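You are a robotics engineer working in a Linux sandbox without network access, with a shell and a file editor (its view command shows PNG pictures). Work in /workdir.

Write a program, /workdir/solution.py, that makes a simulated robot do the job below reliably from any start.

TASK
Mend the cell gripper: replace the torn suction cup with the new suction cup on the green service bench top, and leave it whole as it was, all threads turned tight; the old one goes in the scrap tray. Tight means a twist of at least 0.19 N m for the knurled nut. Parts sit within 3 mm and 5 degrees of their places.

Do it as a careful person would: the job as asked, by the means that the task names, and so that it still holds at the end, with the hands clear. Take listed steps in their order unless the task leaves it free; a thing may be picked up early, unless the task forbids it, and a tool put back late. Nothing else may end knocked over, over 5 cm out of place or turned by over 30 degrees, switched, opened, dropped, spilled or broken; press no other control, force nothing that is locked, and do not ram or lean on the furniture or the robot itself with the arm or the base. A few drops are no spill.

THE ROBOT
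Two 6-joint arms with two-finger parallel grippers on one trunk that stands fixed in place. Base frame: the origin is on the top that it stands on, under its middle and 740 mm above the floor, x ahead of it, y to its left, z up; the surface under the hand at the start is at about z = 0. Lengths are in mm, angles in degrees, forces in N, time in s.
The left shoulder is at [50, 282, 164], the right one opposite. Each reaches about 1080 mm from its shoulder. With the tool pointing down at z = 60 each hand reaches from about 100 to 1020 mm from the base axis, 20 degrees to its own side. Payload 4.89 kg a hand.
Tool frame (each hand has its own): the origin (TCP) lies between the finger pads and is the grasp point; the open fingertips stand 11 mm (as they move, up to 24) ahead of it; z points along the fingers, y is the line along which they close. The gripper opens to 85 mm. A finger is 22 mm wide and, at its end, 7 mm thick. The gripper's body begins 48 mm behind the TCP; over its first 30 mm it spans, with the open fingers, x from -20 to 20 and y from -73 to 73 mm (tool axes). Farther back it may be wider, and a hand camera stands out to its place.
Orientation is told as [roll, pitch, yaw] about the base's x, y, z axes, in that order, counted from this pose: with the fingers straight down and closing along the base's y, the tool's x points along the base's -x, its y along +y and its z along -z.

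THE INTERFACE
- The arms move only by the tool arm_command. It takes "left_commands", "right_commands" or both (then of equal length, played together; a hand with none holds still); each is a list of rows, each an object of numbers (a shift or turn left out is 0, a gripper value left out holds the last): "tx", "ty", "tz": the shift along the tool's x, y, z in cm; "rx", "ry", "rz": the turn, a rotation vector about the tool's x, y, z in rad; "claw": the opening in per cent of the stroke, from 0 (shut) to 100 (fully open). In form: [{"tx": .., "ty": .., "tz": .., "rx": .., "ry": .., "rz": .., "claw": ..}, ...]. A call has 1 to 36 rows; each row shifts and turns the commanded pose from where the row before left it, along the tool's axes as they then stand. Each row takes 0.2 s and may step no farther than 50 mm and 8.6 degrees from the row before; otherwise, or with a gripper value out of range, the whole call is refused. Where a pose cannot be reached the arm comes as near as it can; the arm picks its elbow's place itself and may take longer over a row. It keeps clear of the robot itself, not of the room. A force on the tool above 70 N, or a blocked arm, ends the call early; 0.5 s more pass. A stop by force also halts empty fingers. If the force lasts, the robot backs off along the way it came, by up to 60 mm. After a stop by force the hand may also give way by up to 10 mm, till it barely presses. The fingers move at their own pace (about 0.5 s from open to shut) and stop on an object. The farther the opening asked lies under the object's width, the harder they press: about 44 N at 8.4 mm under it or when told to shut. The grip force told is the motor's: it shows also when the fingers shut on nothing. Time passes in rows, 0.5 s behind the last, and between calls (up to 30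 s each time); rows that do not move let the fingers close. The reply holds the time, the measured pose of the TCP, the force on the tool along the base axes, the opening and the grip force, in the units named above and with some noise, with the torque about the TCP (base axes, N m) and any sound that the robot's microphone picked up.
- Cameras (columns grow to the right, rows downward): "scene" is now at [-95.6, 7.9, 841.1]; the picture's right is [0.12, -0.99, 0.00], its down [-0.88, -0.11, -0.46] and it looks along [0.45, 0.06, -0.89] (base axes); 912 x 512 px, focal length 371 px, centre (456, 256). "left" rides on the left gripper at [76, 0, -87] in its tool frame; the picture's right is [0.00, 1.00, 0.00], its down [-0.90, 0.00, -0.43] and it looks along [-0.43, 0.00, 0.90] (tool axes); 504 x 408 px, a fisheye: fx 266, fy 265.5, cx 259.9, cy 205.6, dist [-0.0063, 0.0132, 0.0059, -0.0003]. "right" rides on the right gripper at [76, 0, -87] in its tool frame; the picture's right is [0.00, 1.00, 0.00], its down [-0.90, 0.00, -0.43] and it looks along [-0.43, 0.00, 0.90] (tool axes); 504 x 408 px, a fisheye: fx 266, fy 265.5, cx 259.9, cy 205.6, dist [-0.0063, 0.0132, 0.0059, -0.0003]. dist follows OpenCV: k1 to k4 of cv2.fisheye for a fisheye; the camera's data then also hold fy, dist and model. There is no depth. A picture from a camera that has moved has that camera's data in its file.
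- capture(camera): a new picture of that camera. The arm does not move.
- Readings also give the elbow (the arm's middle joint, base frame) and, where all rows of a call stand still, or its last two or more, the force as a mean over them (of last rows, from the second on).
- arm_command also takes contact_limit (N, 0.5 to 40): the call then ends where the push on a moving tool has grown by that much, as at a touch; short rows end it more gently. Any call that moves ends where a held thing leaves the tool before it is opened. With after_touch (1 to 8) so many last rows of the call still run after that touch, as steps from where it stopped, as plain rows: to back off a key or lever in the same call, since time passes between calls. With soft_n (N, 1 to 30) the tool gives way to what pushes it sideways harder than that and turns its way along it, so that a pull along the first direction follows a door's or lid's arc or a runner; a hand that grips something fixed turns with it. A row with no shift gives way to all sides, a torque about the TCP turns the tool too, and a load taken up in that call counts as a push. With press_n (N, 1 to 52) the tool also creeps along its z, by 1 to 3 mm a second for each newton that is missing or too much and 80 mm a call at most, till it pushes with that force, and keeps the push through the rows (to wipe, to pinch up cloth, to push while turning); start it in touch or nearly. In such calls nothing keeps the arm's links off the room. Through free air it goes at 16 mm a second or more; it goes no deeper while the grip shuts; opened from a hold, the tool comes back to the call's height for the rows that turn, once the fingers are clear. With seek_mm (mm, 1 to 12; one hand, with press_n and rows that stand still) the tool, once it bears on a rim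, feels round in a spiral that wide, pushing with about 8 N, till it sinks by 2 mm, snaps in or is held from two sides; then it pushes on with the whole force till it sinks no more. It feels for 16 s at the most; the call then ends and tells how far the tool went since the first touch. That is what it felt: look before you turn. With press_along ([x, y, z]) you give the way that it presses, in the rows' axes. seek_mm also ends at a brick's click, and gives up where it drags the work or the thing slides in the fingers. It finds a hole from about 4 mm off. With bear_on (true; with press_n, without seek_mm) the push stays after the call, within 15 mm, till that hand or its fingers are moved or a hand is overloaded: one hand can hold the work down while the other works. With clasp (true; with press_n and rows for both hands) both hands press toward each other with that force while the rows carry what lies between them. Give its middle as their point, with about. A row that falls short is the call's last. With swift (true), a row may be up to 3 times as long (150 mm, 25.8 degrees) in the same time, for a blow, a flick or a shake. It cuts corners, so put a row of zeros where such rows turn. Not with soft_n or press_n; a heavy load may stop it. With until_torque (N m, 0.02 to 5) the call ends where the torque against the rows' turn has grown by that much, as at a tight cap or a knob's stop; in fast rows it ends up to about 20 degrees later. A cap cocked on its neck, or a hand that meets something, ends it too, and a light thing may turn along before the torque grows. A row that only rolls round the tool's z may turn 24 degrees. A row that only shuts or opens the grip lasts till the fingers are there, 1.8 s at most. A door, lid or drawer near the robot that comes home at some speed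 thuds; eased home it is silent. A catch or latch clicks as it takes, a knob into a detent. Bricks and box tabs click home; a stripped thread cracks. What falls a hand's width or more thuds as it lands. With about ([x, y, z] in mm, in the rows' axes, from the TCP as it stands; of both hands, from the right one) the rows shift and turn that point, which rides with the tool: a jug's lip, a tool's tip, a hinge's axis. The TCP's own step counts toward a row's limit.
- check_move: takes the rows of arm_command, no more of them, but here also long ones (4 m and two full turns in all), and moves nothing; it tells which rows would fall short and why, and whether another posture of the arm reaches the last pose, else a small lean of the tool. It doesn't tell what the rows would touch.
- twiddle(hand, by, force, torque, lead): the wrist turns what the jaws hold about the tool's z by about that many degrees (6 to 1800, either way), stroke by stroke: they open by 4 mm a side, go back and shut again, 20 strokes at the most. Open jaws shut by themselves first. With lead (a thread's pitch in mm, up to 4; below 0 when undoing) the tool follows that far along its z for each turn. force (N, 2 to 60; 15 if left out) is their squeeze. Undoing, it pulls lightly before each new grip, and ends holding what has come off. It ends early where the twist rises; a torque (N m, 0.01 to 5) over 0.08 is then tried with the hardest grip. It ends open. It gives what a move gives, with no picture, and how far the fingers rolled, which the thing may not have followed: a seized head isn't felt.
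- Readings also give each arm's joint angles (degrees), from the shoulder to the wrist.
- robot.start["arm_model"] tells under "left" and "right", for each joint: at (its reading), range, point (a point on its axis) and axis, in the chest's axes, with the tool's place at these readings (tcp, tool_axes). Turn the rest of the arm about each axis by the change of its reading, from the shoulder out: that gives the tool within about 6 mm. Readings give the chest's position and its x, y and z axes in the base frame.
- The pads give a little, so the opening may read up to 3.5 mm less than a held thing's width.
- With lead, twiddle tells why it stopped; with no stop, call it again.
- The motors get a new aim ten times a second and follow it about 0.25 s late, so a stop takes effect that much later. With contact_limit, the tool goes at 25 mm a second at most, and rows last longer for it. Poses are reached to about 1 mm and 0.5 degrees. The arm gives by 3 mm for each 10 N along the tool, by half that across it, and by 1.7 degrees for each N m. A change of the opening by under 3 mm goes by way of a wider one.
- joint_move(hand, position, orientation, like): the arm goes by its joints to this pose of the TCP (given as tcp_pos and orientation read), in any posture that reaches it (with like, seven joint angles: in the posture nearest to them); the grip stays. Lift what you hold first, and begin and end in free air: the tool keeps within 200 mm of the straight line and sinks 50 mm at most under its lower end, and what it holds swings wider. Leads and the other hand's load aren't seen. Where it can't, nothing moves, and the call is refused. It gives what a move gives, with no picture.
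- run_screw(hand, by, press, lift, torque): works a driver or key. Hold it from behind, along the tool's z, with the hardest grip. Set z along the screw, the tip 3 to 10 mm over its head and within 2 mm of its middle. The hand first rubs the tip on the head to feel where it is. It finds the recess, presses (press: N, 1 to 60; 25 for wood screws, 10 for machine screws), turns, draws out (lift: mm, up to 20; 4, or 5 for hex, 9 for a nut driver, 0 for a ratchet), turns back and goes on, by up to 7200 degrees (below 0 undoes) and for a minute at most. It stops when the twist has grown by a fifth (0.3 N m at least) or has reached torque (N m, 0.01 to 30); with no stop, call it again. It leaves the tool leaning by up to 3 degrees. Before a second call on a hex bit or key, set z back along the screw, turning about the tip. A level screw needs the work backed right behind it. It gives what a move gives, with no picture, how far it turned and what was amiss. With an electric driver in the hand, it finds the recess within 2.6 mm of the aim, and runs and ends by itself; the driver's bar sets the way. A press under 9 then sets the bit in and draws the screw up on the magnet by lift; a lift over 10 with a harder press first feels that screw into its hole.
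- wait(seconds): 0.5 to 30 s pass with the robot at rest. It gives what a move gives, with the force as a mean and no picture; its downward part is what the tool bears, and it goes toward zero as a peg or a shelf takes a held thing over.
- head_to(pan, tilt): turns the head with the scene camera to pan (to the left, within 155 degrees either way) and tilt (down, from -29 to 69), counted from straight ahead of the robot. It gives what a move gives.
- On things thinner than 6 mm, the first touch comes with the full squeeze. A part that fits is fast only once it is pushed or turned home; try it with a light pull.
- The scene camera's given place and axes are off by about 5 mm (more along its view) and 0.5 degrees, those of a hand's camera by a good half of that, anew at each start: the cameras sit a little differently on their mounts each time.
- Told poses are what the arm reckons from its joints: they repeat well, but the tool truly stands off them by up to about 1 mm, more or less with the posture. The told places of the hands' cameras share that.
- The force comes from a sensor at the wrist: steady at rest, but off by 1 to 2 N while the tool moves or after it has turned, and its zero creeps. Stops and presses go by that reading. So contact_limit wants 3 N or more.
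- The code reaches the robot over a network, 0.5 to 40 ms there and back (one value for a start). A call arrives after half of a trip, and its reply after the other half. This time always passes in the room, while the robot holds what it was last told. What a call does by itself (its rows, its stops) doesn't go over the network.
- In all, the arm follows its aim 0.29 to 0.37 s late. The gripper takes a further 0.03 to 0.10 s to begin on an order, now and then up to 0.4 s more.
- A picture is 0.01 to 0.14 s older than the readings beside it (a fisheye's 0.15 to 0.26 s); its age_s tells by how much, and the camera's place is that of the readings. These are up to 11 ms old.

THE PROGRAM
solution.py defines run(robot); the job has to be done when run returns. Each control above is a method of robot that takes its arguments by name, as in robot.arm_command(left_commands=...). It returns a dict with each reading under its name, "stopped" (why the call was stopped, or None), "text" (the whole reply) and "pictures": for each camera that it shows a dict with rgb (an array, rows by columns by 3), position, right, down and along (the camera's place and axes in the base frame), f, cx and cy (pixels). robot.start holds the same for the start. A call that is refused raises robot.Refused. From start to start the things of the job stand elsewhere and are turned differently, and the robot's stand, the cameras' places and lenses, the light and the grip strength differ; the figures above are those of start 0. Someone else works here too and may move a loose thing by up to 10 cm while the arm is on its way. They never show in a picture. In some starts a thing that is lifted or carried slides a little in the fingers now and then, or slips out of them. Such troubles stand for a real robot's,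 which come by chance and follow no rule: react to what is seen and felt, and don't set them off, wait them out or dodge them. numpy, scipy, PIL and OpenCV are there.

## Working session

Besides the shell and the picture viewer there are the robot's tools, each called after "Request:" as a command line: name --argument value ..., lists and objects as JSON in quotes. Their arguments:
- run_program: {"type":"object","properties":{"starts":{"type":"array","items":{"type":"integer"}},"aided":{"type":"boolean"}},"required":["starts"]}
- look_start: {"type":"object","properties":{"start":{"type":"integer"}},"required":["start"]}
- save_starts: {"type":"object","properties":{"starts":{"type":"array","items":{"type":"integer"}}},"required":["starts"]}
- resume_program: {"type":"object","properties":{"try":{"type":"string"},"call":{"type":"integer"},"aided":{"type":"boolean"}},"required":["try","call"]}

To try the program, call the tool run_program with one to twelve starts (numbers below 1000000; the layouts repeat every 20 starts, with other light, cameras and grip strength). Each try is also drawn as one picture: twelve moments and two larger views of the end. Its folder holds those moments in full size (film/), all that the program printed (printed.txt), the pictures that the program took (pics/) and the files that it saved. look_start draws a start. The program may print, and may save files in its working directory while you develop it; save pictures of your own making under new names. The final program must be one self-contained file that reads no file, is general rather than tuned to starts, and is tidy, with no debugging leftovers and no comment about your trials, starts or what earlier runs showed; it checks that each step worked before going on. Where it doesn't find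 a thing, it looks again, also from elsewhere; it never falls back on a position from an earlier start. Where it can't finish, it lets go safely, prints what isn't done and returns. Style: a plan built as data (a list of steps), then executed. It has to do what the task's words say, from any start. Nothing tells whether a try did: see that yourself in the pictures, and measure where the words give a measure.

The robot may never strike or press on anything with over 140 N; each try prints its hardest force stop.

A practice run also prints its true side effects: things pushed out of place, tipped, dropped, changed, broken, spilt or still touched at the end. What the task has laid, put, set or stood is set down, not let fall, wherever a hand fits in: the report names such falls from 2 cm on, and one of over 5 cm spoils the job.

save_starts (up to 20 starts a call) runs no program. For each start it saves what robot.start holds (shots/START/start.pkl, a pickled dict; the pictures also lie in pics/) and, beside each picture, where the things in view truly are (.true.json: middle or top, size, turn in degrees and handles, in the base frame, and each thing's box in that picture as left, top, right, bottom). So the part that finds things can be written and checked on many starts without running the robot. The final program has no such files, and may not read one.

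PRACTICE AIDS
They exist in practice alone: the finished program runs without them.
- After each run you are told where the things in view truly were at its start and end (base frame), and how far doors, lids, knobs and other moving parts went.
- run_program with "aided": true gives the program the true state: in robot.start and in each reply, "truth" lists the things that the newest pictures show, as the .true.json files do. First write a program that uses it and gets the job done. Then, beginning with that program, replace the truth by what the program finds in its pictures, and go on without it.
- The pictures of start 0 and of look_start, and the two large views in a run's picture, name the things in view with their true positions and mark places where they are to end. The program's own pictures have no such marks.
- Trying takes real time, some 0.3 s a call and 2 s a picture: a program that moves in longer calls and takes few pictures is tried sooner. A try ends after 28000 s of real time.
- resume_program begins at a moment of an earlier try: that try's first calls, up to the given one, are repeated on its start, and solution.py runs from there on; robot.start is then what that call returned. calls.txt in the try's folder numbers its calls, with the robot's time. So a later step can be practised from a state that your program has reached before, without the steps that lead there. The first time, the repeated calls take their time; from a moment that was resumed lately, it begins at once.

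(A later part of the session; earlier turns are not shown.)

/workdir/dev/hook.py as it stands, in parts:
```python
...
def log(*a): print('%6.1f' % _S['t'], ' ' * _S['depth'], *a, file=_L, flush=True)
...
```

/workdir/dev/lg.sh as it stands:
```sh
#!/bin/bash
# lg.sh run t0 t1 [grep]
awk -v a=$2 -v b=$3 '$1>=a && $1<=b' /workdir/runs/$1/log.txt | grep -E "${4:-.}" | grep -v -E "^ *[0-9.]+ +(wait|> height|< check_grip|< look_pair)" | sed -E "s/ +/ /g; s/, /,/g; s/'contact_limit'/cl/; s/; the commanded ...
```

```bash
cd /workdir; dev/lg.sh 017_start103 0 900 | grep -v 'fit 2 (6' | grep -v '^ *[0-9.]* a ' | cut -c1-190 | head -190
```

```text
 0.0 SAVED 180 seat new cup
 0.0 > seat . new cup
 0.0 > pick . new cup
 0.0 > locate . new cup
 0.0 > look_pair . [368.3 3.7 44. ] 160 .
 257.2 PIC v001 suct [525,54,9] t91 y-61.0; reta [406,-64,10] t0 y-91.0; knur [191,20,8] t0 y-65.0; torn [320,-170,30] t0 y-100.0; scra [318,-169,18] t0 y-90.0
 259.3 PIC v002 suct [525,54,9] t91 y-61.0; reta [406,-64,10] t0 y-91.0; knur [191,20,8] t0 y-65.0; torn [320,-170,30] t0 y-100.0; scra [318,-169,18] t0 y-90.0
 259.3 > spot . new cup [2]
 259.3 < spot <[503.1 41.6 8.1] tilt 87.2 yaw 118.2>
 259.3 > look_pair . [541.7 62.5 10.3] 160 .
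 269.2 PIC v003 suct [525,54,9] t91 y-61.0; reta [406,-64,10] t0 y-91.0; knur [191,20,8] t0 y-65.0; torn [320,-170,30] t0 y-100.0; scra [318,-169,18] t0 y-90.0
 271.4 PIC v004 suct [525,54,9] t91 y-61.0; reta [406,-64,10] t0 y-91.0; knur [191,20,8] t0 y-65.0; torn [320,-170,30] t0 y-100.0; scra [318,-169,18] t0 y-90.0
 271.4 > spot . new cup [2]
 271.4 < spot <[502.8 41.5 7.1] tilt 84.1 yaw 118.7>
 271.4 < locate [2]
 285.4 PIC v005 suct [525,54,9] t91 y-61.0; reta [406,-64,10] t0 y-91.0; knur [191,20,8] t0 y-65.0; torn [320,-170,30] t0 y-100.0; scra [318,-169,18] t0 y-90.0
 285.4 fit 1 (2,2,0,0,0,1) (<[502.1 41.4 7.1] tilt 84.1 yaw 119.7>,0.682)
 291.8 GRIP <[ -0.1 -25.5 14.2] tilt 90.2 yaw 0.1>
 291.8 > stand_aside . new cup
 291.8 > carry . new cup . .
 297.4 < carry <[490.5 93.7 7.1] tilt 84.1 yaw 148.5>
 303.8 > check_grip . new cup
 304.8 PIC v006 suct [504,116,34] t91 y-31.0; reta [406,-64,10] t0 y-91.0; knur [191,20,8] t0 y-65.0; torn [320,-170,30] t0 y-100.0; scra [318,-169,18] t0 y-90.0
 304.8 fit 1 (1,1,0,0,0,1) (<[490.1 93.3 31.9] tilt 84.3 yaw 148.4>,0.683)
 304.8 fit 1 (4,1,4,0,8,1) (<[490.8 93. 30.7] tilt 84.3 yaw 148.3>,0.663)
 304.8 GRIP <[ -0.1 -26.8 14.2] tilt 90.2 yaw -0.1>
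 304.8 > lower . <[490.5 93.7 7.1] tilt 84.1 yaw 148.5>
 309.5 < height_over 0.0803
 309.5 > release . new cup <[490.5 93.7 7.1] tilt 84.1 yaw 148.5>
 312.4 > pick . new cup
 312.4 > locate . new cup
 312.4 > look_pair . [513.2 131.2 11.6] 160 .
 319.8 PIC v007 suct [504,117,9] t96 y-28.0; reta [406,-64,10] t0 y-91.0; knur [191,20,8] t0 y-65.0; torn [320,-170,30] t0 y-100.0; scra [318,-169,18] t0 y-90.0
 321.9 PIC v008 suct [504,117,9] t96 y-28.0; reta [406,-64,10] t0 y-91.0; knur [191,20,8] t0 y-65.0; torn [320,-170,30] t0 y-100.0; scra [318,-169,18] t0 y-90.0
 321.9 > spot . new cup [2]
 321.9 < spot <[490.6 94.9 10.1] tilt 92.7 yaw 147.5>
 321.9 < locate [2]
 336.7 PIC v009 suct [504,117,9] t96 y-28.0; reta [406,-64,10] t0 y-91.0; knur [191,20,8] t0 y-65.0; torn [320,-170,30] t0 y-100.0; scra [318,-169,18] t0 y-90.0
 336.7 fit 1 (2,2,0,0,0,1) (<[490.4 95.1 10.1] tilt 92.7 yaw 147.4>,0.756)
 342.4 GRIP <[-8.2 -0. 17.6] tilt 87.3 yaw -90.0>
 342.4 > stand_aside . new cup
 342.4 > carry . new cup . .
 346.9 < carry <[494. 91.8 10.1] tilt 92.7 yaw 157.3>
 353.3 > check_grip . new cup
 354.3 PIC v010 suct [504,116,34] t96 y-18.0; reta [406,-64,10] t0 y-91.0; knur [191,20,8] t0 y-65.0; torn [320,-170,30] t0 y-100.0; scra [318,-169,18] t0 y-90.0
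 354.3 fit 1 (1,1,0,0,0,1) (<[494.2 92.3 35.5] tilt 92.7 yaw 157.3>,0.568)
 354.3 fit 1 (4,1,4,0,8,1) (<[494.3 93.2 38.6] tilt 94.5 yaw 156.8>,0.708)
 354.3 GRIP <[-8. 0.1 17.6] tilt 87.3 yaw -89.9>
 354.3 > lower . <[494. 91.8 10.1] tilt 92.7 yaw 157.3>
 359.1 < height_over -0.128
 359.1 > release . new cup <[494. 91.8 10.1] tilt 92.7 yaw 157.3>
 362.0 > pick . new cup
 362.0 > locate . new cup
 362.0 > look_pair . [510.8 132.4 8.1] 160 .
 368.8 PIC v011 suct [504,116,9] t96 y-18.0; reta [406,-64,10] t0 y-91.0; knur [191,20,8] t0 y-65.0; torn [320,-170,30] t0 y-100.0; scra [318,-169,18] t0 y-90.0
 370.9 PIC v012 suct [504,116,9] t96 y-18.0; reta [406,-64,10] t0 y-91.0; knur [191,20,8] t0 y-65.0; torn [320,-170,30] t0 y-100.0; scra [318,-169,18] t0 y-90.0
 370.9 > spot . new cup [2]
 370.9 < spot <[494. 92. 10.2] tilt 92.8 yaw 157.9>
 370.9 < locate [2]
 385.4 PIC v013 suct [504,116,9] t96 y-18.0; reta [406,-64,10] t0 y-91.0; knur [191,20,8] t0 y-65.0; torn [320,-170,30] t0 y-100.0; scra [318,-169,18] t0 y-90.0
 385.4 fit 1 (2,2,0,0,0,1) (<[493.7 92.9 10.2] tilt 92.8 yaw 157.3>,0.755)
 390.9 GRIP <[-39.7 0.2 38.7] tilt 112.6 yaw -88.0>
 390.9 > stand_aside . new cup
 390.9 > carry . new cup . .
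 400.4 < carry <[528. 116. 0.] tilt 0.0 yaw 169.8>
 405.8 > check_grip . new cup
 406.8 PIC v014 suct [528,116,51] t4 y-42.0; reta [406,-64,10] t0 y-91.0; knur [191,20,8] t0 y-65.0; torn [320,-170,30] t0 y-100.0; scra [318,-169,18] t0 y-90.0
 406.8 fit 1 (1,1,0,0,0,1) (<[528.2 116.6 26.3] tilt 0.0 yaw 169.9>,0.4)
 406.8 fit 1 (4,1,4,0,8,1) (<[527.9 114.5 24.4] tilt 4.7 yaw 169.8>,0.723)
 406.8 GRIP <[-40.9 0.1 37.5] tilt 107.9 yaw -88.2>
 406.8 > lower . <[528. 116. 0.] tilt 0.0 yaw 169.8>
 411.5 < height_over -0.278
 411.5 > release . new cup <[528. 116. 0.] tilt 0.0 yaw 169.8>
 414.5 > pick . new cup
 414.5 > locate . new cup
 414.5 > look_pair . [528. 116. 44.] 160 .
 424.9 PIC v015 suct [528,116,26] t0 y-42.0; reta [406,-64,10] t0 y-91.0; knur [191,20,8] t0 y-65.0; torn [320,-170,30] t0 y-100.0; scra [318,-169,18] t0 y-90.0
 427.0 PIC v016 suct [528,116,26] t0 y-42.0; reta [406,-64,10] t0 y-91.0; knur [191,20,8] t0 y-65.0; torn [320,-170,30] t0 y-100.0; scra [318,-169,18] t0 y-90.0
 427.0 > spot . new cup [2]
 427.0 fit 2 (3,3,0.2,0,0,3) (<[528.3 116.2 0. ] tilt 0.0 yaw 0.1>,0.861)
 427.0 < spot <[528.3 116.2 0. ] tilt 0.0 yaw 0.1>
 427.0 < locate [2]
 440.2 PIC v017 suct [528,116,26] t0 y-42.0; reta [406,-64,10] t0 y-91.0; knur [191,20,8] t0 y-65.0; torn [320,-170,30] t0 y-100.0; scra [318,-169,18] t0 y-90.0
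 440.2 fit 1 (2,2,0,0,0,1) (<[528. 116.1 0. ] tilt 0.0 yaw 0.1>,0.928)
 445.7 GRIP <[ 0.5 -0.5 53.5] tilt 179.6 yaw 39.8>
 445.7 > carry . new cup [36]
 452.8 < carry <[318.4 -16.6 64. ] tilt 0.0 yaw 50.0>
 453.9 > check_grip . new cup
 454.9 PIC v018 suct [319,-18,132] t0 y7.0; reta [406,-64,10] t0 y-91.0; knur [191,20,8] t0 y-65.0; torn [320,-170,30] t0 y-100.0; scra [318,-169,18] t0 y-90.0
 454.9 fit 1 (1,1,0,0,0,1) (<[318.4 -17.1 105.7] tilt 0.1 yaw 49.9>,0.63)
 454.9 fit 1 (4,1,4,0,8,1) (<[318.5 -18. 109.3] tilt 5.0 yaw 49.7>,0.841)
 454.9 GRIP <[-0.8 -0.1 49.9] tilt 175.5 yaw 40.0>
 454.9 > lower . <[318.4 -16.6 64. ] tilt 0.0 yaw 50.0> 19
 461.2 < height_over 4
 461.2 < height_over 4
 461.2 > release . new cup <[318.4 -16.6 64. ] tilt 0.0 yaw 50.0>
 464.1 > look_pair . [318.5 21.6 0. ] 190 (180,360)
 471.6 PIC v019 suct [319,-18,90] t0 y8.0; reta [406,-64,10] t0 y-91.0; knur [191,20,8] t0 y-65.0; torn [320,-170,30] t0 y-100.0; scra [318,-169,18] t0 y-90.0
 473.7 PIC v020 suct [319,-18,90] t0 y8.0; reta [406,-64,10] t0 y-91.0; knur [191,20,8] t0 y-65.0; torn [320,-170,30] t0 y-100.0; scra [318,-169,18] t0 y-90.0
 473.7 fit 2 (3,3,3,2,2,2) (<[318.8 -16.9 64.3] tilt 0.1 yaw 50.0>,0.889)
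 473.7 SAVED 331 seat plate
 473.7 > seat . plate
 473.7 > pick . plate
 473.7 > locate . plate
 473.7 > look_pair . [406.3 -63.4 13. ] 160 .
 477.3 PIC v021 suct [319,-18,90] t0 y8.0; reta [406,-64,10] t0 y-91.0; knur [191,20,8] t0 y-65.0; torn [320,-170,30] t0 y-100.0; scra [318,-169,18] t0 y-90.0
 479.4 PIC v022 suct [319,-18,90] t0 y8.0; reta [406,-64,10] t0 y-91.0; knur [191,20,8] t0 y-65.0; torn [320,-170,30] t0 y-100.0; scra [318,-169,18] t0 y-90.0
 479.4 > spot . plate [2]
 479.4 fit 2 (3,3,0.2,0,0,3) (<[406. -63.6 -0. ] tilt 0.0 yaw 89.1>,0.879)
 479.4 < spot <[406. -63.6 -0. ] tilt 0.0 yaw 89.1>
 479.4 < locate [2]
 491.1 PIC v023 suct [319,-18,90] t0 y8.0; reta [406,-64,10] t0 y-91.0; knur [191,20,8] t0 y-65.0; torn [320,-170,30] t0 y-100.0; scra [318,-169,18] t0 y-90.0
 491.1 fit 1 (2,2,0,0,0,1) (<[405.7 -64.1 -0. ] tilt 0.0 yaw 89.0>,0.949)
 496.8 GRIP <[ 0.5 -0.3 30. ] tilt 179.9 yaw 0.1>
 496.8 > carry . plate (<[318.5 21.6 88. ] tilt 0.0 yaw 89.8>,<[318.5 21.6 88. ] tilt 0.0 yaw -90.2>)
 501.8 !! carry Setback('the arm fell short of its aim')
 501.8 !! seat Setback('the arm fell short of its aim')
 501.8 SAVED 353 seat plate
 501.8 > seat . plate
 501.8 > carry . plate (<[318.5 21.6 88. ] tilt 0.0 yaw 89.8>,<[318.5 21.6 88. ] tilt 0.0 yaw -90.2>)
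 504.0 !! carry Setback('the plate slipped out of the fingers')
 504.0 !! seat Setback('the plate slipped out of the fingers')
 504.0 SAVED 355 seat plate
 504.0 > seat . plate
 504.0 > pick . plate
 504.0 > locate . plate
 504.0 > look_pair . [303.6 25.3 13. ] 160 .
 510.2 PIC v024 suct [319,-18,90] t0 y8.0; reta [206,-157,10] t180 y72.0; knur [191,20,8] t0 y-65.0; torn [320,-170,30] t0 y-100.0; scra [318,-169,18] t0 y-90.0
 512.3 PIC v025 suct [319,-18,90] t0 y8.0; reta [206,-157,10] t180 y72.0; knur [191,20,8] t0 y-65.0; torn [320,-170,30] t0 y-100.0; scra [318,-169,18] t0 y-90.0
 512.3 > spot . plate [2]
 512.3 > look_pair . [303.6 25.3 13. ] 160 .
 517.2 PIC v026 suct [319,-18,90] t0 y8.0; reta [206,-157,10] t180 y72.0; knur [191,20,8] t0 y-65.0; torn [320,-170,30] t0 y-100.0; scra [318,-169,18] t0 y-90.0
 519.3 PIC v027 suct [319,-18,90] t0 y8.0; reta [206,-157,10] t180 y72.0; knur [191,20,8] t0 y-65.0; torn [320,-170,30] t0 y-100.0; scra [318,-169,18] t0 y-90.0
 519.3 > spot . plate [2]
 519.3 < spot <[ 205.9 -157.6 20.4] tilt 177.6 yaw 71.7>
 519.3 > look_pair . [ 206.4 -157.4 7.4] 160 .
 526.1 PIC v028 suct [319,-18,90] t0 y8.0; reta [206,-157,10] t180 y72.0; knur [191,20,8] t0 y-65.0; torn [320,-170,30] t0 y-100.0; scra [318,-169,18] t0 y-90.0
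 528.2 PIC v029 suct [319,-18,90] t0 y8.0; reta [206,-157,10] t180 y72.0; knur [191,20,8] t0 y-65.0; torn [320,-170,30] t0 y-100.0; scra [318,-169,18] t0 y-90.0
 528.2 > spot . plate [2]
 528.2 < spot <[ 206.9 -156.8 19.7] tilt 179.9 yaw 71.7>
 528.2 < locate [2]
 541.1 PIC v030 suct [319,-18,90] t0 y8.0; reta [144,-184,10] t180 y89.0; knur [191,20,8] t0 y-65.0; torn [320,-170,30] t0 y-100.0; scra [318,-169,18] t0 y-90.0
 541.1 fit 1 (2,2,0,0,0,1) (<[ 206.9 -156.8 19.7] tilt 179.9 yaw 71.7>,0)
 541.1 !! pick Setback('the plate is no longer where it was seen')
 541.1 !! seat Setback('the plate is no longer where it was seen')
 541.1 SAVED 391 seat plate
 541.1 > seat . plate
 541.1 > pick . plate
 541.1 > locate . plate
 541.1 > look_pair . [ 206.9 -156.8 6.7] 160 .
 550.1 PIC v031 suct [319,-18,90] t0 y8.0; reta [144,-184,10] t180 y89.0; knur [191,20,8] t0 y-65.0; torn [320,-170,30] t0 y-100.0; scra [318,-169,18] t0 y-90.0
 552.2 PIC v032 suct [319,-18,90] t0 y8.0; reta [144,-184,10] t180 y89.0; knur [191,20,8] t0 y-65.0; torn [320,-170,30] t0 y-100.0; scra [318,-169,18] t0 y-90.0
 552.2 > spot . plate [2]
 552.2 < spot <[ 144.6 -183. 19.1] tilt 169.7 yaw 88.6>
 552.2 > look_pair . [ 142.3 -182.8 6.3] 160 .
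 556.7 PIC v033 suct [319,-18,90] t0 y8.0; reta [144,-184,10] t180 y89.0; knur [191,20,8] t0 y-65.0; torn [320,-170,30] t0 y-100.0; scra [318,-169,18] t0 y-90.0
 558.8 PIC v034 suct [319,-18,90] t0 y8.0; reta [144,-184,10] t180 y89.0; knur [191,20,8] t0 y-65.0; torn [320,-170,30] t0 y-100.0; scra [318,-169,18] t0 y-90.0
 558.8 > spot . plate [2]
 558.8 < spot <[ 144.5 -183.4 20.3] tilt 177.9 yaw 88.5>
 558.8 < locate [2]
 572.0 PIC v035 suct [319,-18,90] t0 y8.0; reta [144,-184,10] t180 y89.0; knur [191,20,8] t0 y-65.0; torn [320,-170,30] t0 y-100.0; scra [318,-169,18] t0 y-90.0
 572.0 fit 1 (2,2,0,0,0,1) (<[ 144.1 -182.8 20.3] tilt 177.9 yaw 88.6>,1)
 578.3 GRIP <[-22.2 -0.5 29.4] tilt 35.5 yaw -0.3>
 578.3 > stand_aside . plate
 578.3 > swing_down . plate . .
 585.4 !! swing_down Setback('the arm fell short of its aim')
 585.4 !! stand_aside Setback('the arm fell short of its aim')
 585.4 !! seat Setback('the arm fell short of its aim')
 585.4 SAVED 426 seat plate
 585.4 > seat . plate
 585.4 > stand_aside . plate
 585.4 > swing_down . plate . .
 588.8 !! swing_down Setback('the arm fell short of its aim')
 588.8 !! stand_aside Setback('the arm fell short of its aim')
 588.8 !! seat Setback('the arm fell short of its aim')
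 588.8 SAVED 429 seat plate
 588.8 > seat . plate
 588.8 > stand_aside . plate
 588.8 > swing_down . plate . .
 612.6 > release . plate <[ 144. -124. 0.] tilt 0.0 yaw -60.2>
 615.5 > pick . plate
 615.5 > locate . plate
 615.5 > look_pair . [ 144. -124. 13.] 160 .
 626.1 PIC v036 suct [319,-18,90] t0 y8.0; reta [139,-121,10] t0 y-61.0; knur [191,20,8] t0 y-65.0; torn [320,-170,30] t0 y-100.0; scra [318,-169,18] t0 y-90.0
 628.3 PIC v037 suct [319,-18,90] t0 y8.0; reta [139,-121,10] t0 y-61.0; knur [191,20,8] t0 y-65.0; torn [320,-170,30] t0 y-100.0; scra [318,-169,18] t0 y-90.0
 628.3 > spot . plate [2]
 628.3 fit 2 (3,3,0.2,0,0,3) (<[ 140.1 -120.6 -0. ] tilt 0.0 yaw 118.4>,0.963)
 628.3 < spot <[ 140.1 -120.6 -0. ] tilt 0.0 yaw 118.4>
 628.3 < locate [2]
 640.5 PIC v038 suct [319,-18,90] t0 y8.0; reta [139,-121,10] t0 y-61.0; knur [191,20,8] t0 y-65.0; torn [320,-170,30] t0 y-100.0; scra [318,-169,18] t0 y-90.0
```

```bash
cd /workdir; awk '$1>=494 && $1<=505' runs/017_start103/log.txt | cut -c1-700; echo; awk '$1>=578 && $1<=616' runs/017_start103/log.txt | cut -c1-520
```

```text
 494.4      arm_ l 3 {'contact_limit': 6.0} [406.4, -64.1, 29.9] [0.3, 0.0, -90.8] [0.1, 0.1, 0.3] [-0.02, 0.01, 0.0] 43.5 0.1 
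 495.5      arm_ l 1  [406.2, -64.1, 30.0] [0.1, 0.0, -90.8] [-0.4, 0.5, 0.6] [-0.22, 0.05, -0.02] 32.1 41.1 
 496.8      arm_ l 3 {'contact_limit': 15} [406.0, -64.0, 38.0] [0.2, 0.0, -90.8] [-0.1, -0.1, -1.6] [0.0, -0.03, -0.03] 32.1 40.9 
 496.8     GRIP <[ 0.5 -0.3 30. ] tilt 179.9 yaw 0.1>
 496.8   > carry . plate (<[318.5  21.6  88. ] tilt 0.0 yaw 89.8>,<[318.5  21.6  88. ] tilt 0.0 yaw -90.2>)
 498.8      arm_ l 7  [406.4, -63.8, 166.3] [0.0, 0.0, -91.1] [0.2, -0.1, -1.9] [0.02, 0.02, -0.02] 32.1 40.4 
 500.9      arm_ l 7  [325.2, 19.5, 169.9] [2.4, -1.0, -90.0] [18.9, -7.2, 4.4] [-0.2, -0.97, -0.04] 36.0 40.6 
 501.8      arm_ l 1  [322.8, 20.2, 172.4] [1.3, -0.3, -90.2] [29.8, -8.4, 13.8] [-0.34, -1.34, 0.0] 36.3 40.2 
 501.8    !! carry Setback('the arm fell short of its aim')
 501.8   !! seat Setback('the arm fell short of its aim')
 501.8  SAVED 353 seat plate
 501.8  > seat . plate
 501.8   > carry . plate (<[318.5  21.6  88. ] tilt 0.0 yaw 89.8>,<[318.5  21.6  88. ] tilt 0.0 yaw -90.2>)
 502.6      arm_ l 1  [322.3, 19.9, 172.3] [1.3, -0.2, -89.9] [37.5, -8.3, 25.6] [-0.31, -1.76, 0.01] 36.3 40.3 
 504.0      arm_ l 1  [303.6, 25.3, 150.0] [-4.6, 1.4, -90.6] [0.3, -0.2, -0.4] [0.01, 0.03, -0.01] 0.0 32.7 ['stopped in row 1 (left hand): the held thing left the tool; the commanded pose is now the measured one']
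 504.0    !! carry Setback('the plate slipped out of the fingers')
 504.0   !! seat Setback('the plate slipped out of the fingers')
 504.0  SAVED 355 seat plate
 504.0  > seat . plate
 504.0   > pick . plate
 504.0    > locate . plate
 504.0     > look_pair . [303.6  25.3  13. ] 160 .
 504.8        arm_ l 1  [303.4, 25.6, 190.0] [-4.5, 1.3, -90.6] [-0.3, 0.0, -0.6] [0.0, -0.05, -0.01] 0.0 32.9 

 578.3      arm_ l 3 {'contact_limit': 15} [145.5, -148.7, 39.2] [2.4, -34.9, -93.1] [-0.1, -0.3, -1.3] [0.04, -0.02, -0.01] 32.1 40.6 
 578.3     GRIP <[-22.2  -0.5  29.4] tilt 35.5 yaw -0.3>
 578.3   > stand_aside . plate
 578.3    > swing_down . plate . .
 581.8       arm_ l 13  [145.8, -147.8, 289.9] [2.4, -34.9, -93.1] [0.0, 0.2, -1.5] [-0.03, 0.0, -0.03] 32.1 41.0 ['the right upper arm leant on something, up to 5 N']
 583.5       arm_ l 5  [145.8, -147.9, 289.9] [0.1, 0.0, -94.7] [-0.1, -1.0, -2.2] [0.18, -0.01, -0.07] 32.1 40.3 
 584.5       arm_ l 10  [143.1, -141.3, 289.7] [-2.8, 10.1, -90.4] [-0.4, -2.0, -2.0] [0.33, -0.07, -0.1] 32.1 40.6 ['left hand out of reach, approached as far as the arm can: row 2 (row 2: the arm would meet the other arm; short by 3.0 mm and 4.0 degrees)']
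 585.4       arm_ l 9  [143.2, -141.2, 289.7] [-2.8, 10.1, -90.4] [-0.7, -1.9, -2.2] [0.32, -0.1, -0.11] 32.1 40.4 ['left hand out of reach, approached as far as the arm can: row 1 (row 1: the arm would meet the other arm; short by 5.0 mm and 7.0 degrees)']
 585.4     !! swing_down Setback('the arm fell short of its aim')
 585.4    !! stand_aside Setback('the arm fell short of its aim')
 585.4   !! seat Setback('the arm fell short of its aim')
 585.4  SAVED 426 seat plate
 585.4  > seat . plate
 585.4   > stand_aside . plate
 585.4    > swing_down . plate . .
 586.7       arm_ l 2  [142.9, -141.0, 290.4] [0.1, 0.0, -89.7] [-0.2, -1.2, -2.1] [0.2, -0.04, -0.07] 32.1 41.2 
 587.9       arm_ l 10  [140.8, -131.5, 290.4] [-3.0, 13.8, -85.3] [-0.5, -2.1, -2.3] [0.33, -0.07, -0.12] 32.1 41.1 ['left hand out of reach, approached as far as the arm can: row 3 (row 3: the arm would meet the other arm; short by 5.0 mm and 8.0 degrees)']
 588.8       arm_ l 8  [140.8, -131.5, 290.3] [-3.0, 13.7, -85.3] [-0.5, -1.8, -2.2] [0.3, -0.08, -0.12] 32.1 40.8 ['left hand out of reach, approached as far as the arm can: row 1 (row 1: the arm would meet the other arm; short by 5.0 mm and 8.0 degrees)']
 588.8     !! swing_down Setback('the arm fell short of its aim')
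 588.8    !! stand_aside Setback('the arm fell short of its aim')
 588.8   !! seat Setback('the arm fell short of its aim')
 588.8  SAVED 429 seat plate
 588.8  > seat . plate
 588.8   > stand_aside . plate
 588.8    > swing_down . plate . .
 590.1       arm_ l 2  [140.5, -131.5, 290.4] [0.0, 0.2, -83.9] [-0.3, -1.2, -1.9] [0.21, -0.06, -0.07] 32.1 40.5 
 592.7       arm_ l 10  [129.2, -97.2, 290.0] [-0.9, 71.8, -61.0] [-2.3, -6.0, -4.1] [0.6, 0.02, -0.81] 32.1 40.5 
 594.8       arm_ l 7  [129.1, -96.1, 163.8] [-0.9, 71.9, -61.0] [-2.4, -6.3, -3.1] [0.48, -0.03, -0.83] 32.1 40.7 
 597.5       arm_ l 3 {'contact_limit': 10} [128.9, -96.2, 113.0] [-0.9, 71.9, -61.0] [0.0, 0.4, -0.9] [-0.04, -0.01, 0.02] 32.1 41.0 
 599.1       arm_ l 5 {'contact_limit': 6.0} [128.8, -96.3, 98.9] [-0.3, 72.3, -60.4] [-0.1, -0.1, -1.2] [0.01, -0.01, -0.02] 32.1 41.1 
 600.6       arm_ l 4 {'contact_limit': 25} [135.4, -106.5, 96.0] [-0.3, 72.2, -59.9] [0.0, 0.3, -1.3] [-0.02, 0.02, 0.0] 32.1 40.2 
 602.1       arm_ l 4 {'contact_limit': 25} [139.5, -116.4, 89.4] [-0.3, 72.1, -60.4] [0.4, 0.0, -0.8] [-0.03, -0.01, 0.06] 32.1 40.5 
 603.5       arm_ l 4 {'contact_limit': 25} [145.4, -124.9, 83.7] [-0.7, 71.8, -60.8] [0.0, -0.2, -0.3] [0.16, 0.03, -0.07] 32.1 41.0 
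 605.0       arm_ l 4 {'contact_limit': 25} [150.7, -133.2, 76.0] [-0.7, 72.5, -60.8] [0.6, 0.6, 3.3] [0.34, 0.04, -0.06] 32.1 41.2 
 606.5       arm_ l 4 {'contact_limit': 25} [154.7, -140.9, 66.1] [-0.7, 72.0, -60.7] [1.2, -0.7, 3.5] [0.37, 0.06, -0.12] 32.1 40.6 
 607.9       arm_ l 4 {'contact_limit': 25} [157.3, -145.6, 56.9] [-0.8, 72.4, -60.7] [0.8, -0.4, 5.0] [0.52, 0.18, -0.05] 32.1 40.6 
 609.4       arm_ l 4 {'contact_limit': 25} [160.1, -150.8, 45.9] [-0.6, 73.5, -60.5] [-0.8, 1.8, 8.6] [1.06, 0.52, -0.02] 32.1 40.6 
 610.9       arm_ l 4 {'contact_limit': 25} [163.3, -156.4, 33.2] [-0.6, 71.3, -60.6] [-0.3, 2.1, 6.5] [0.9, 0.4, -0.1] 32.1 40.3 
 612.6       arm_ l 4 {'contact_limit': 25} [164.1, -159.7, 21.3] [-0.4, 69.4, -60.6] [-0.2, -0.6, 0.3] [-0.09, -0.08, -0.05] 32.1 41.1 ["stopped in row 4 (left hand): the force on the tool changed by as much as was asked; the commanded pose now lies on the row's line, as far along as the tool got"]
 612.6     > release . plate <[ 144. -124.    0.] tilt 0.0 yaw -60.2>
 613.7        arm_ l 1  [164.6, -158.8, 21.4] [-1.1, 69.9, -61.3] [0.0, 0.3, 0.3] [-0.03, -0.02, 0.02] 44.4 0.0 
 615.5        arm_ l 3 {'contact_limit': 15} [164.4, -159.0, 50.7] [-1.1, 69.9, -61.3] [-0.1, 0.0, -0.4] [0.05, 0.02, -0.01] 44.4 0.0 
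 615.5   > pick . plate
 615.5    > locate . plate
 615.5     > look_pair . [ 144. -124.   13.] 160 .
```

```bash
cd /workdir; awk '$2>=494 && $2<=505' runs/017_start103/calls.txt; cat > solution.py <<'EOF'
def run(robot):
    r = robot.capture(camera="left")
    print([ (o['name'], o['centre'], o['tilt'], o['yaw']) for o in r['truth'] if 'centre' in o and o['name'][:4]=='reta'], robot.start['left_tcp_pos'])
    raise SystemError("probe only")
EOF
```

```text
348 494.4 s arm_command
349 495.5 s arm_command
350 496.8 s arm_command
351 498.8 s arm_command
352 500.9 s arm_command
353 501.8 s arm_command
354 502.6 s arm_command
355 504.0 s arm_command
356 504.8 s arm_command
```

Request:
resume_program --try "017_start103" --call 351 --aided true

```text
start 103: the program crashed; ended at 499 s after 1 calls; force stops 0; side effects: grip plate is still touched; picture: runs/018_start103/film.png
truly, at the start (base frame, mm): suction cup middle [318.0, 59.0, 90.0], turned -90.0 degrees; suction cup middle [318.0, 80.0, 90.0], turned -90.0 degrees; suction cup middle [448.0, 38.0, 26.0], turned 108.0 degrees; suction cup middle [318.0, -37.0, 90.0], turned -90.0 degrees; retaining plate middle [318.0, 21.0, 98.0], turned -90.0 degrees; knurled nut middle [318.0, 21.0, 115.0], turned -90.0 degrees; torn suction cup middle [318.0, -17.0, 90.0], turned -90.0 degrees; grip scrap top [318.0, -169.0, 4.0], turned -90.0 degrees
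truly, at the end (base frame, mm): suction cup middle [318.0, 59.0, 90.0], turned -90.0 degrees; suction cup middle [318.0, 79.0, 90.0], turned -90.0 degrees; suction cup middle [319.0, -18.0, 90.0], turned 8.0 degrees; suction cup middle [318.0, -37.0, 90.0], turned -90.0 degrees; retaining plate middle [406.0, -66.0, 143.0], turned -92.0 degrees; knurled nut middle [191.0, 20.0, 8.0], turned -65.0 degrees; torn suction cup middle [320.0, -170.0, 30.0], turned -100.0 degrees; grip scrap top [318.0, -169.0, 4.0], turned -90.0 degrees; scrap tray middle [318.0, -169.0, 18.0], turned -90.0 degrees
[('retaining plate', [406.0, -66.0, 143.0], 47, -92.0)] [406.1, -63.9, 166.4]
Traceback (most recent call last):
  File "solution.py", line 4, in run
    raise SystemError("probe only")
SystemError: probe only
```

```bash
cd /workdir; ls runs/018_start103/pics | tail; python3 - <<'EOF'
import glob,re,collections
D=collections.defaultdict(list)
for f in sorted(glob.glob('runs/01[2-7]_*/log.txt')):
    L=open(f).read().split('\n')
    for i,l in enumerate(L):
        if '> check_grip' in l:
            fs=[x for x in L[i:i+6] if ' fit 1 ' in x]
            if len(fs)==2: D[l.split('. ')[-1].strip()].append(tuple(round(float(re.search(r'>,([\d.e-]+)\)',x).group(1)),2) for x in fs))
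for k,v in D.items(): print(k,len(v),sorted(v,key=max)[:14])
EOF
```

```text
399_left.json
399_left.png
nut 63 [(0.48, 0.48), (0.52, 0.52), (0.54, 0.55), (0.57, 0.57), (0.54, 0.59), (0.61, 0.57), (0.63, 0.63), (0.38, 0.64), (0.6, 0.67), (0.55, 0.67), (0.52, 0.68), (0.54, 0.69), (0.48, 0.69), (0.77, 0.75)]
plate 48 [(0.82, 0.82), (0.85, 0.85), (0.86, 0.85), (0.85, 0.86), (0.88, 0.86), (0.85, 0.89), (0.9, 0.9), (0.89, 0.9), (0.91, 0.91), (0.89, 0.91), (0.92, 0.92), (0.89, 0.92), (0.92, 0.9), (0.92, 0.92)]
new cup 32 [(0.47, 0.56), (0.41, 0.56), (0.52, 0.58), (0.25, 0.62), (0.68, 0.65), (0.68, 0.66), (0.69, 0.64), (0.61, 0.71), (0.71, 0.68), (0.57, 0.71), (0.4, 0.72), (0.62, 0.76), (0.78, 0.76), (0.79, 0.79)]
```

View /workdir/runs/018_start103/pics/399_left.png

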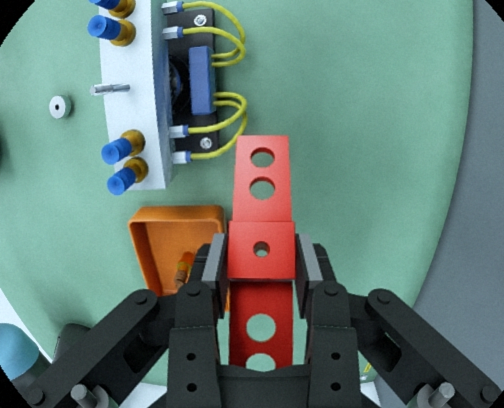

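```bash
cd /workdir; cat runs/018_start103/pics/399_left.json | head -c 600; ls runs/017_start103/pics | sed -n 40,48p
```

```text
{"position": [408.3, 12.7, 253.0], "right": [0.9998, -0.0196, -0.0001], "down": [-0.0177, -0.9028, 0.4298], "along": [-0.0085, -0.4298, -0.9029], "f": 266.0, "cx": 259.9, "cy": 205.6, "fy": 265.5, "dist": [-0.0063, 0.0132, 0.0059, -0.0003], "model": "fisheye", "age_s": 0.177}375_left.png
379_left.json
379_left.png
383_left.json
383_left.png
391_left.json
391_left.png
408_left.json
408_left.png
```

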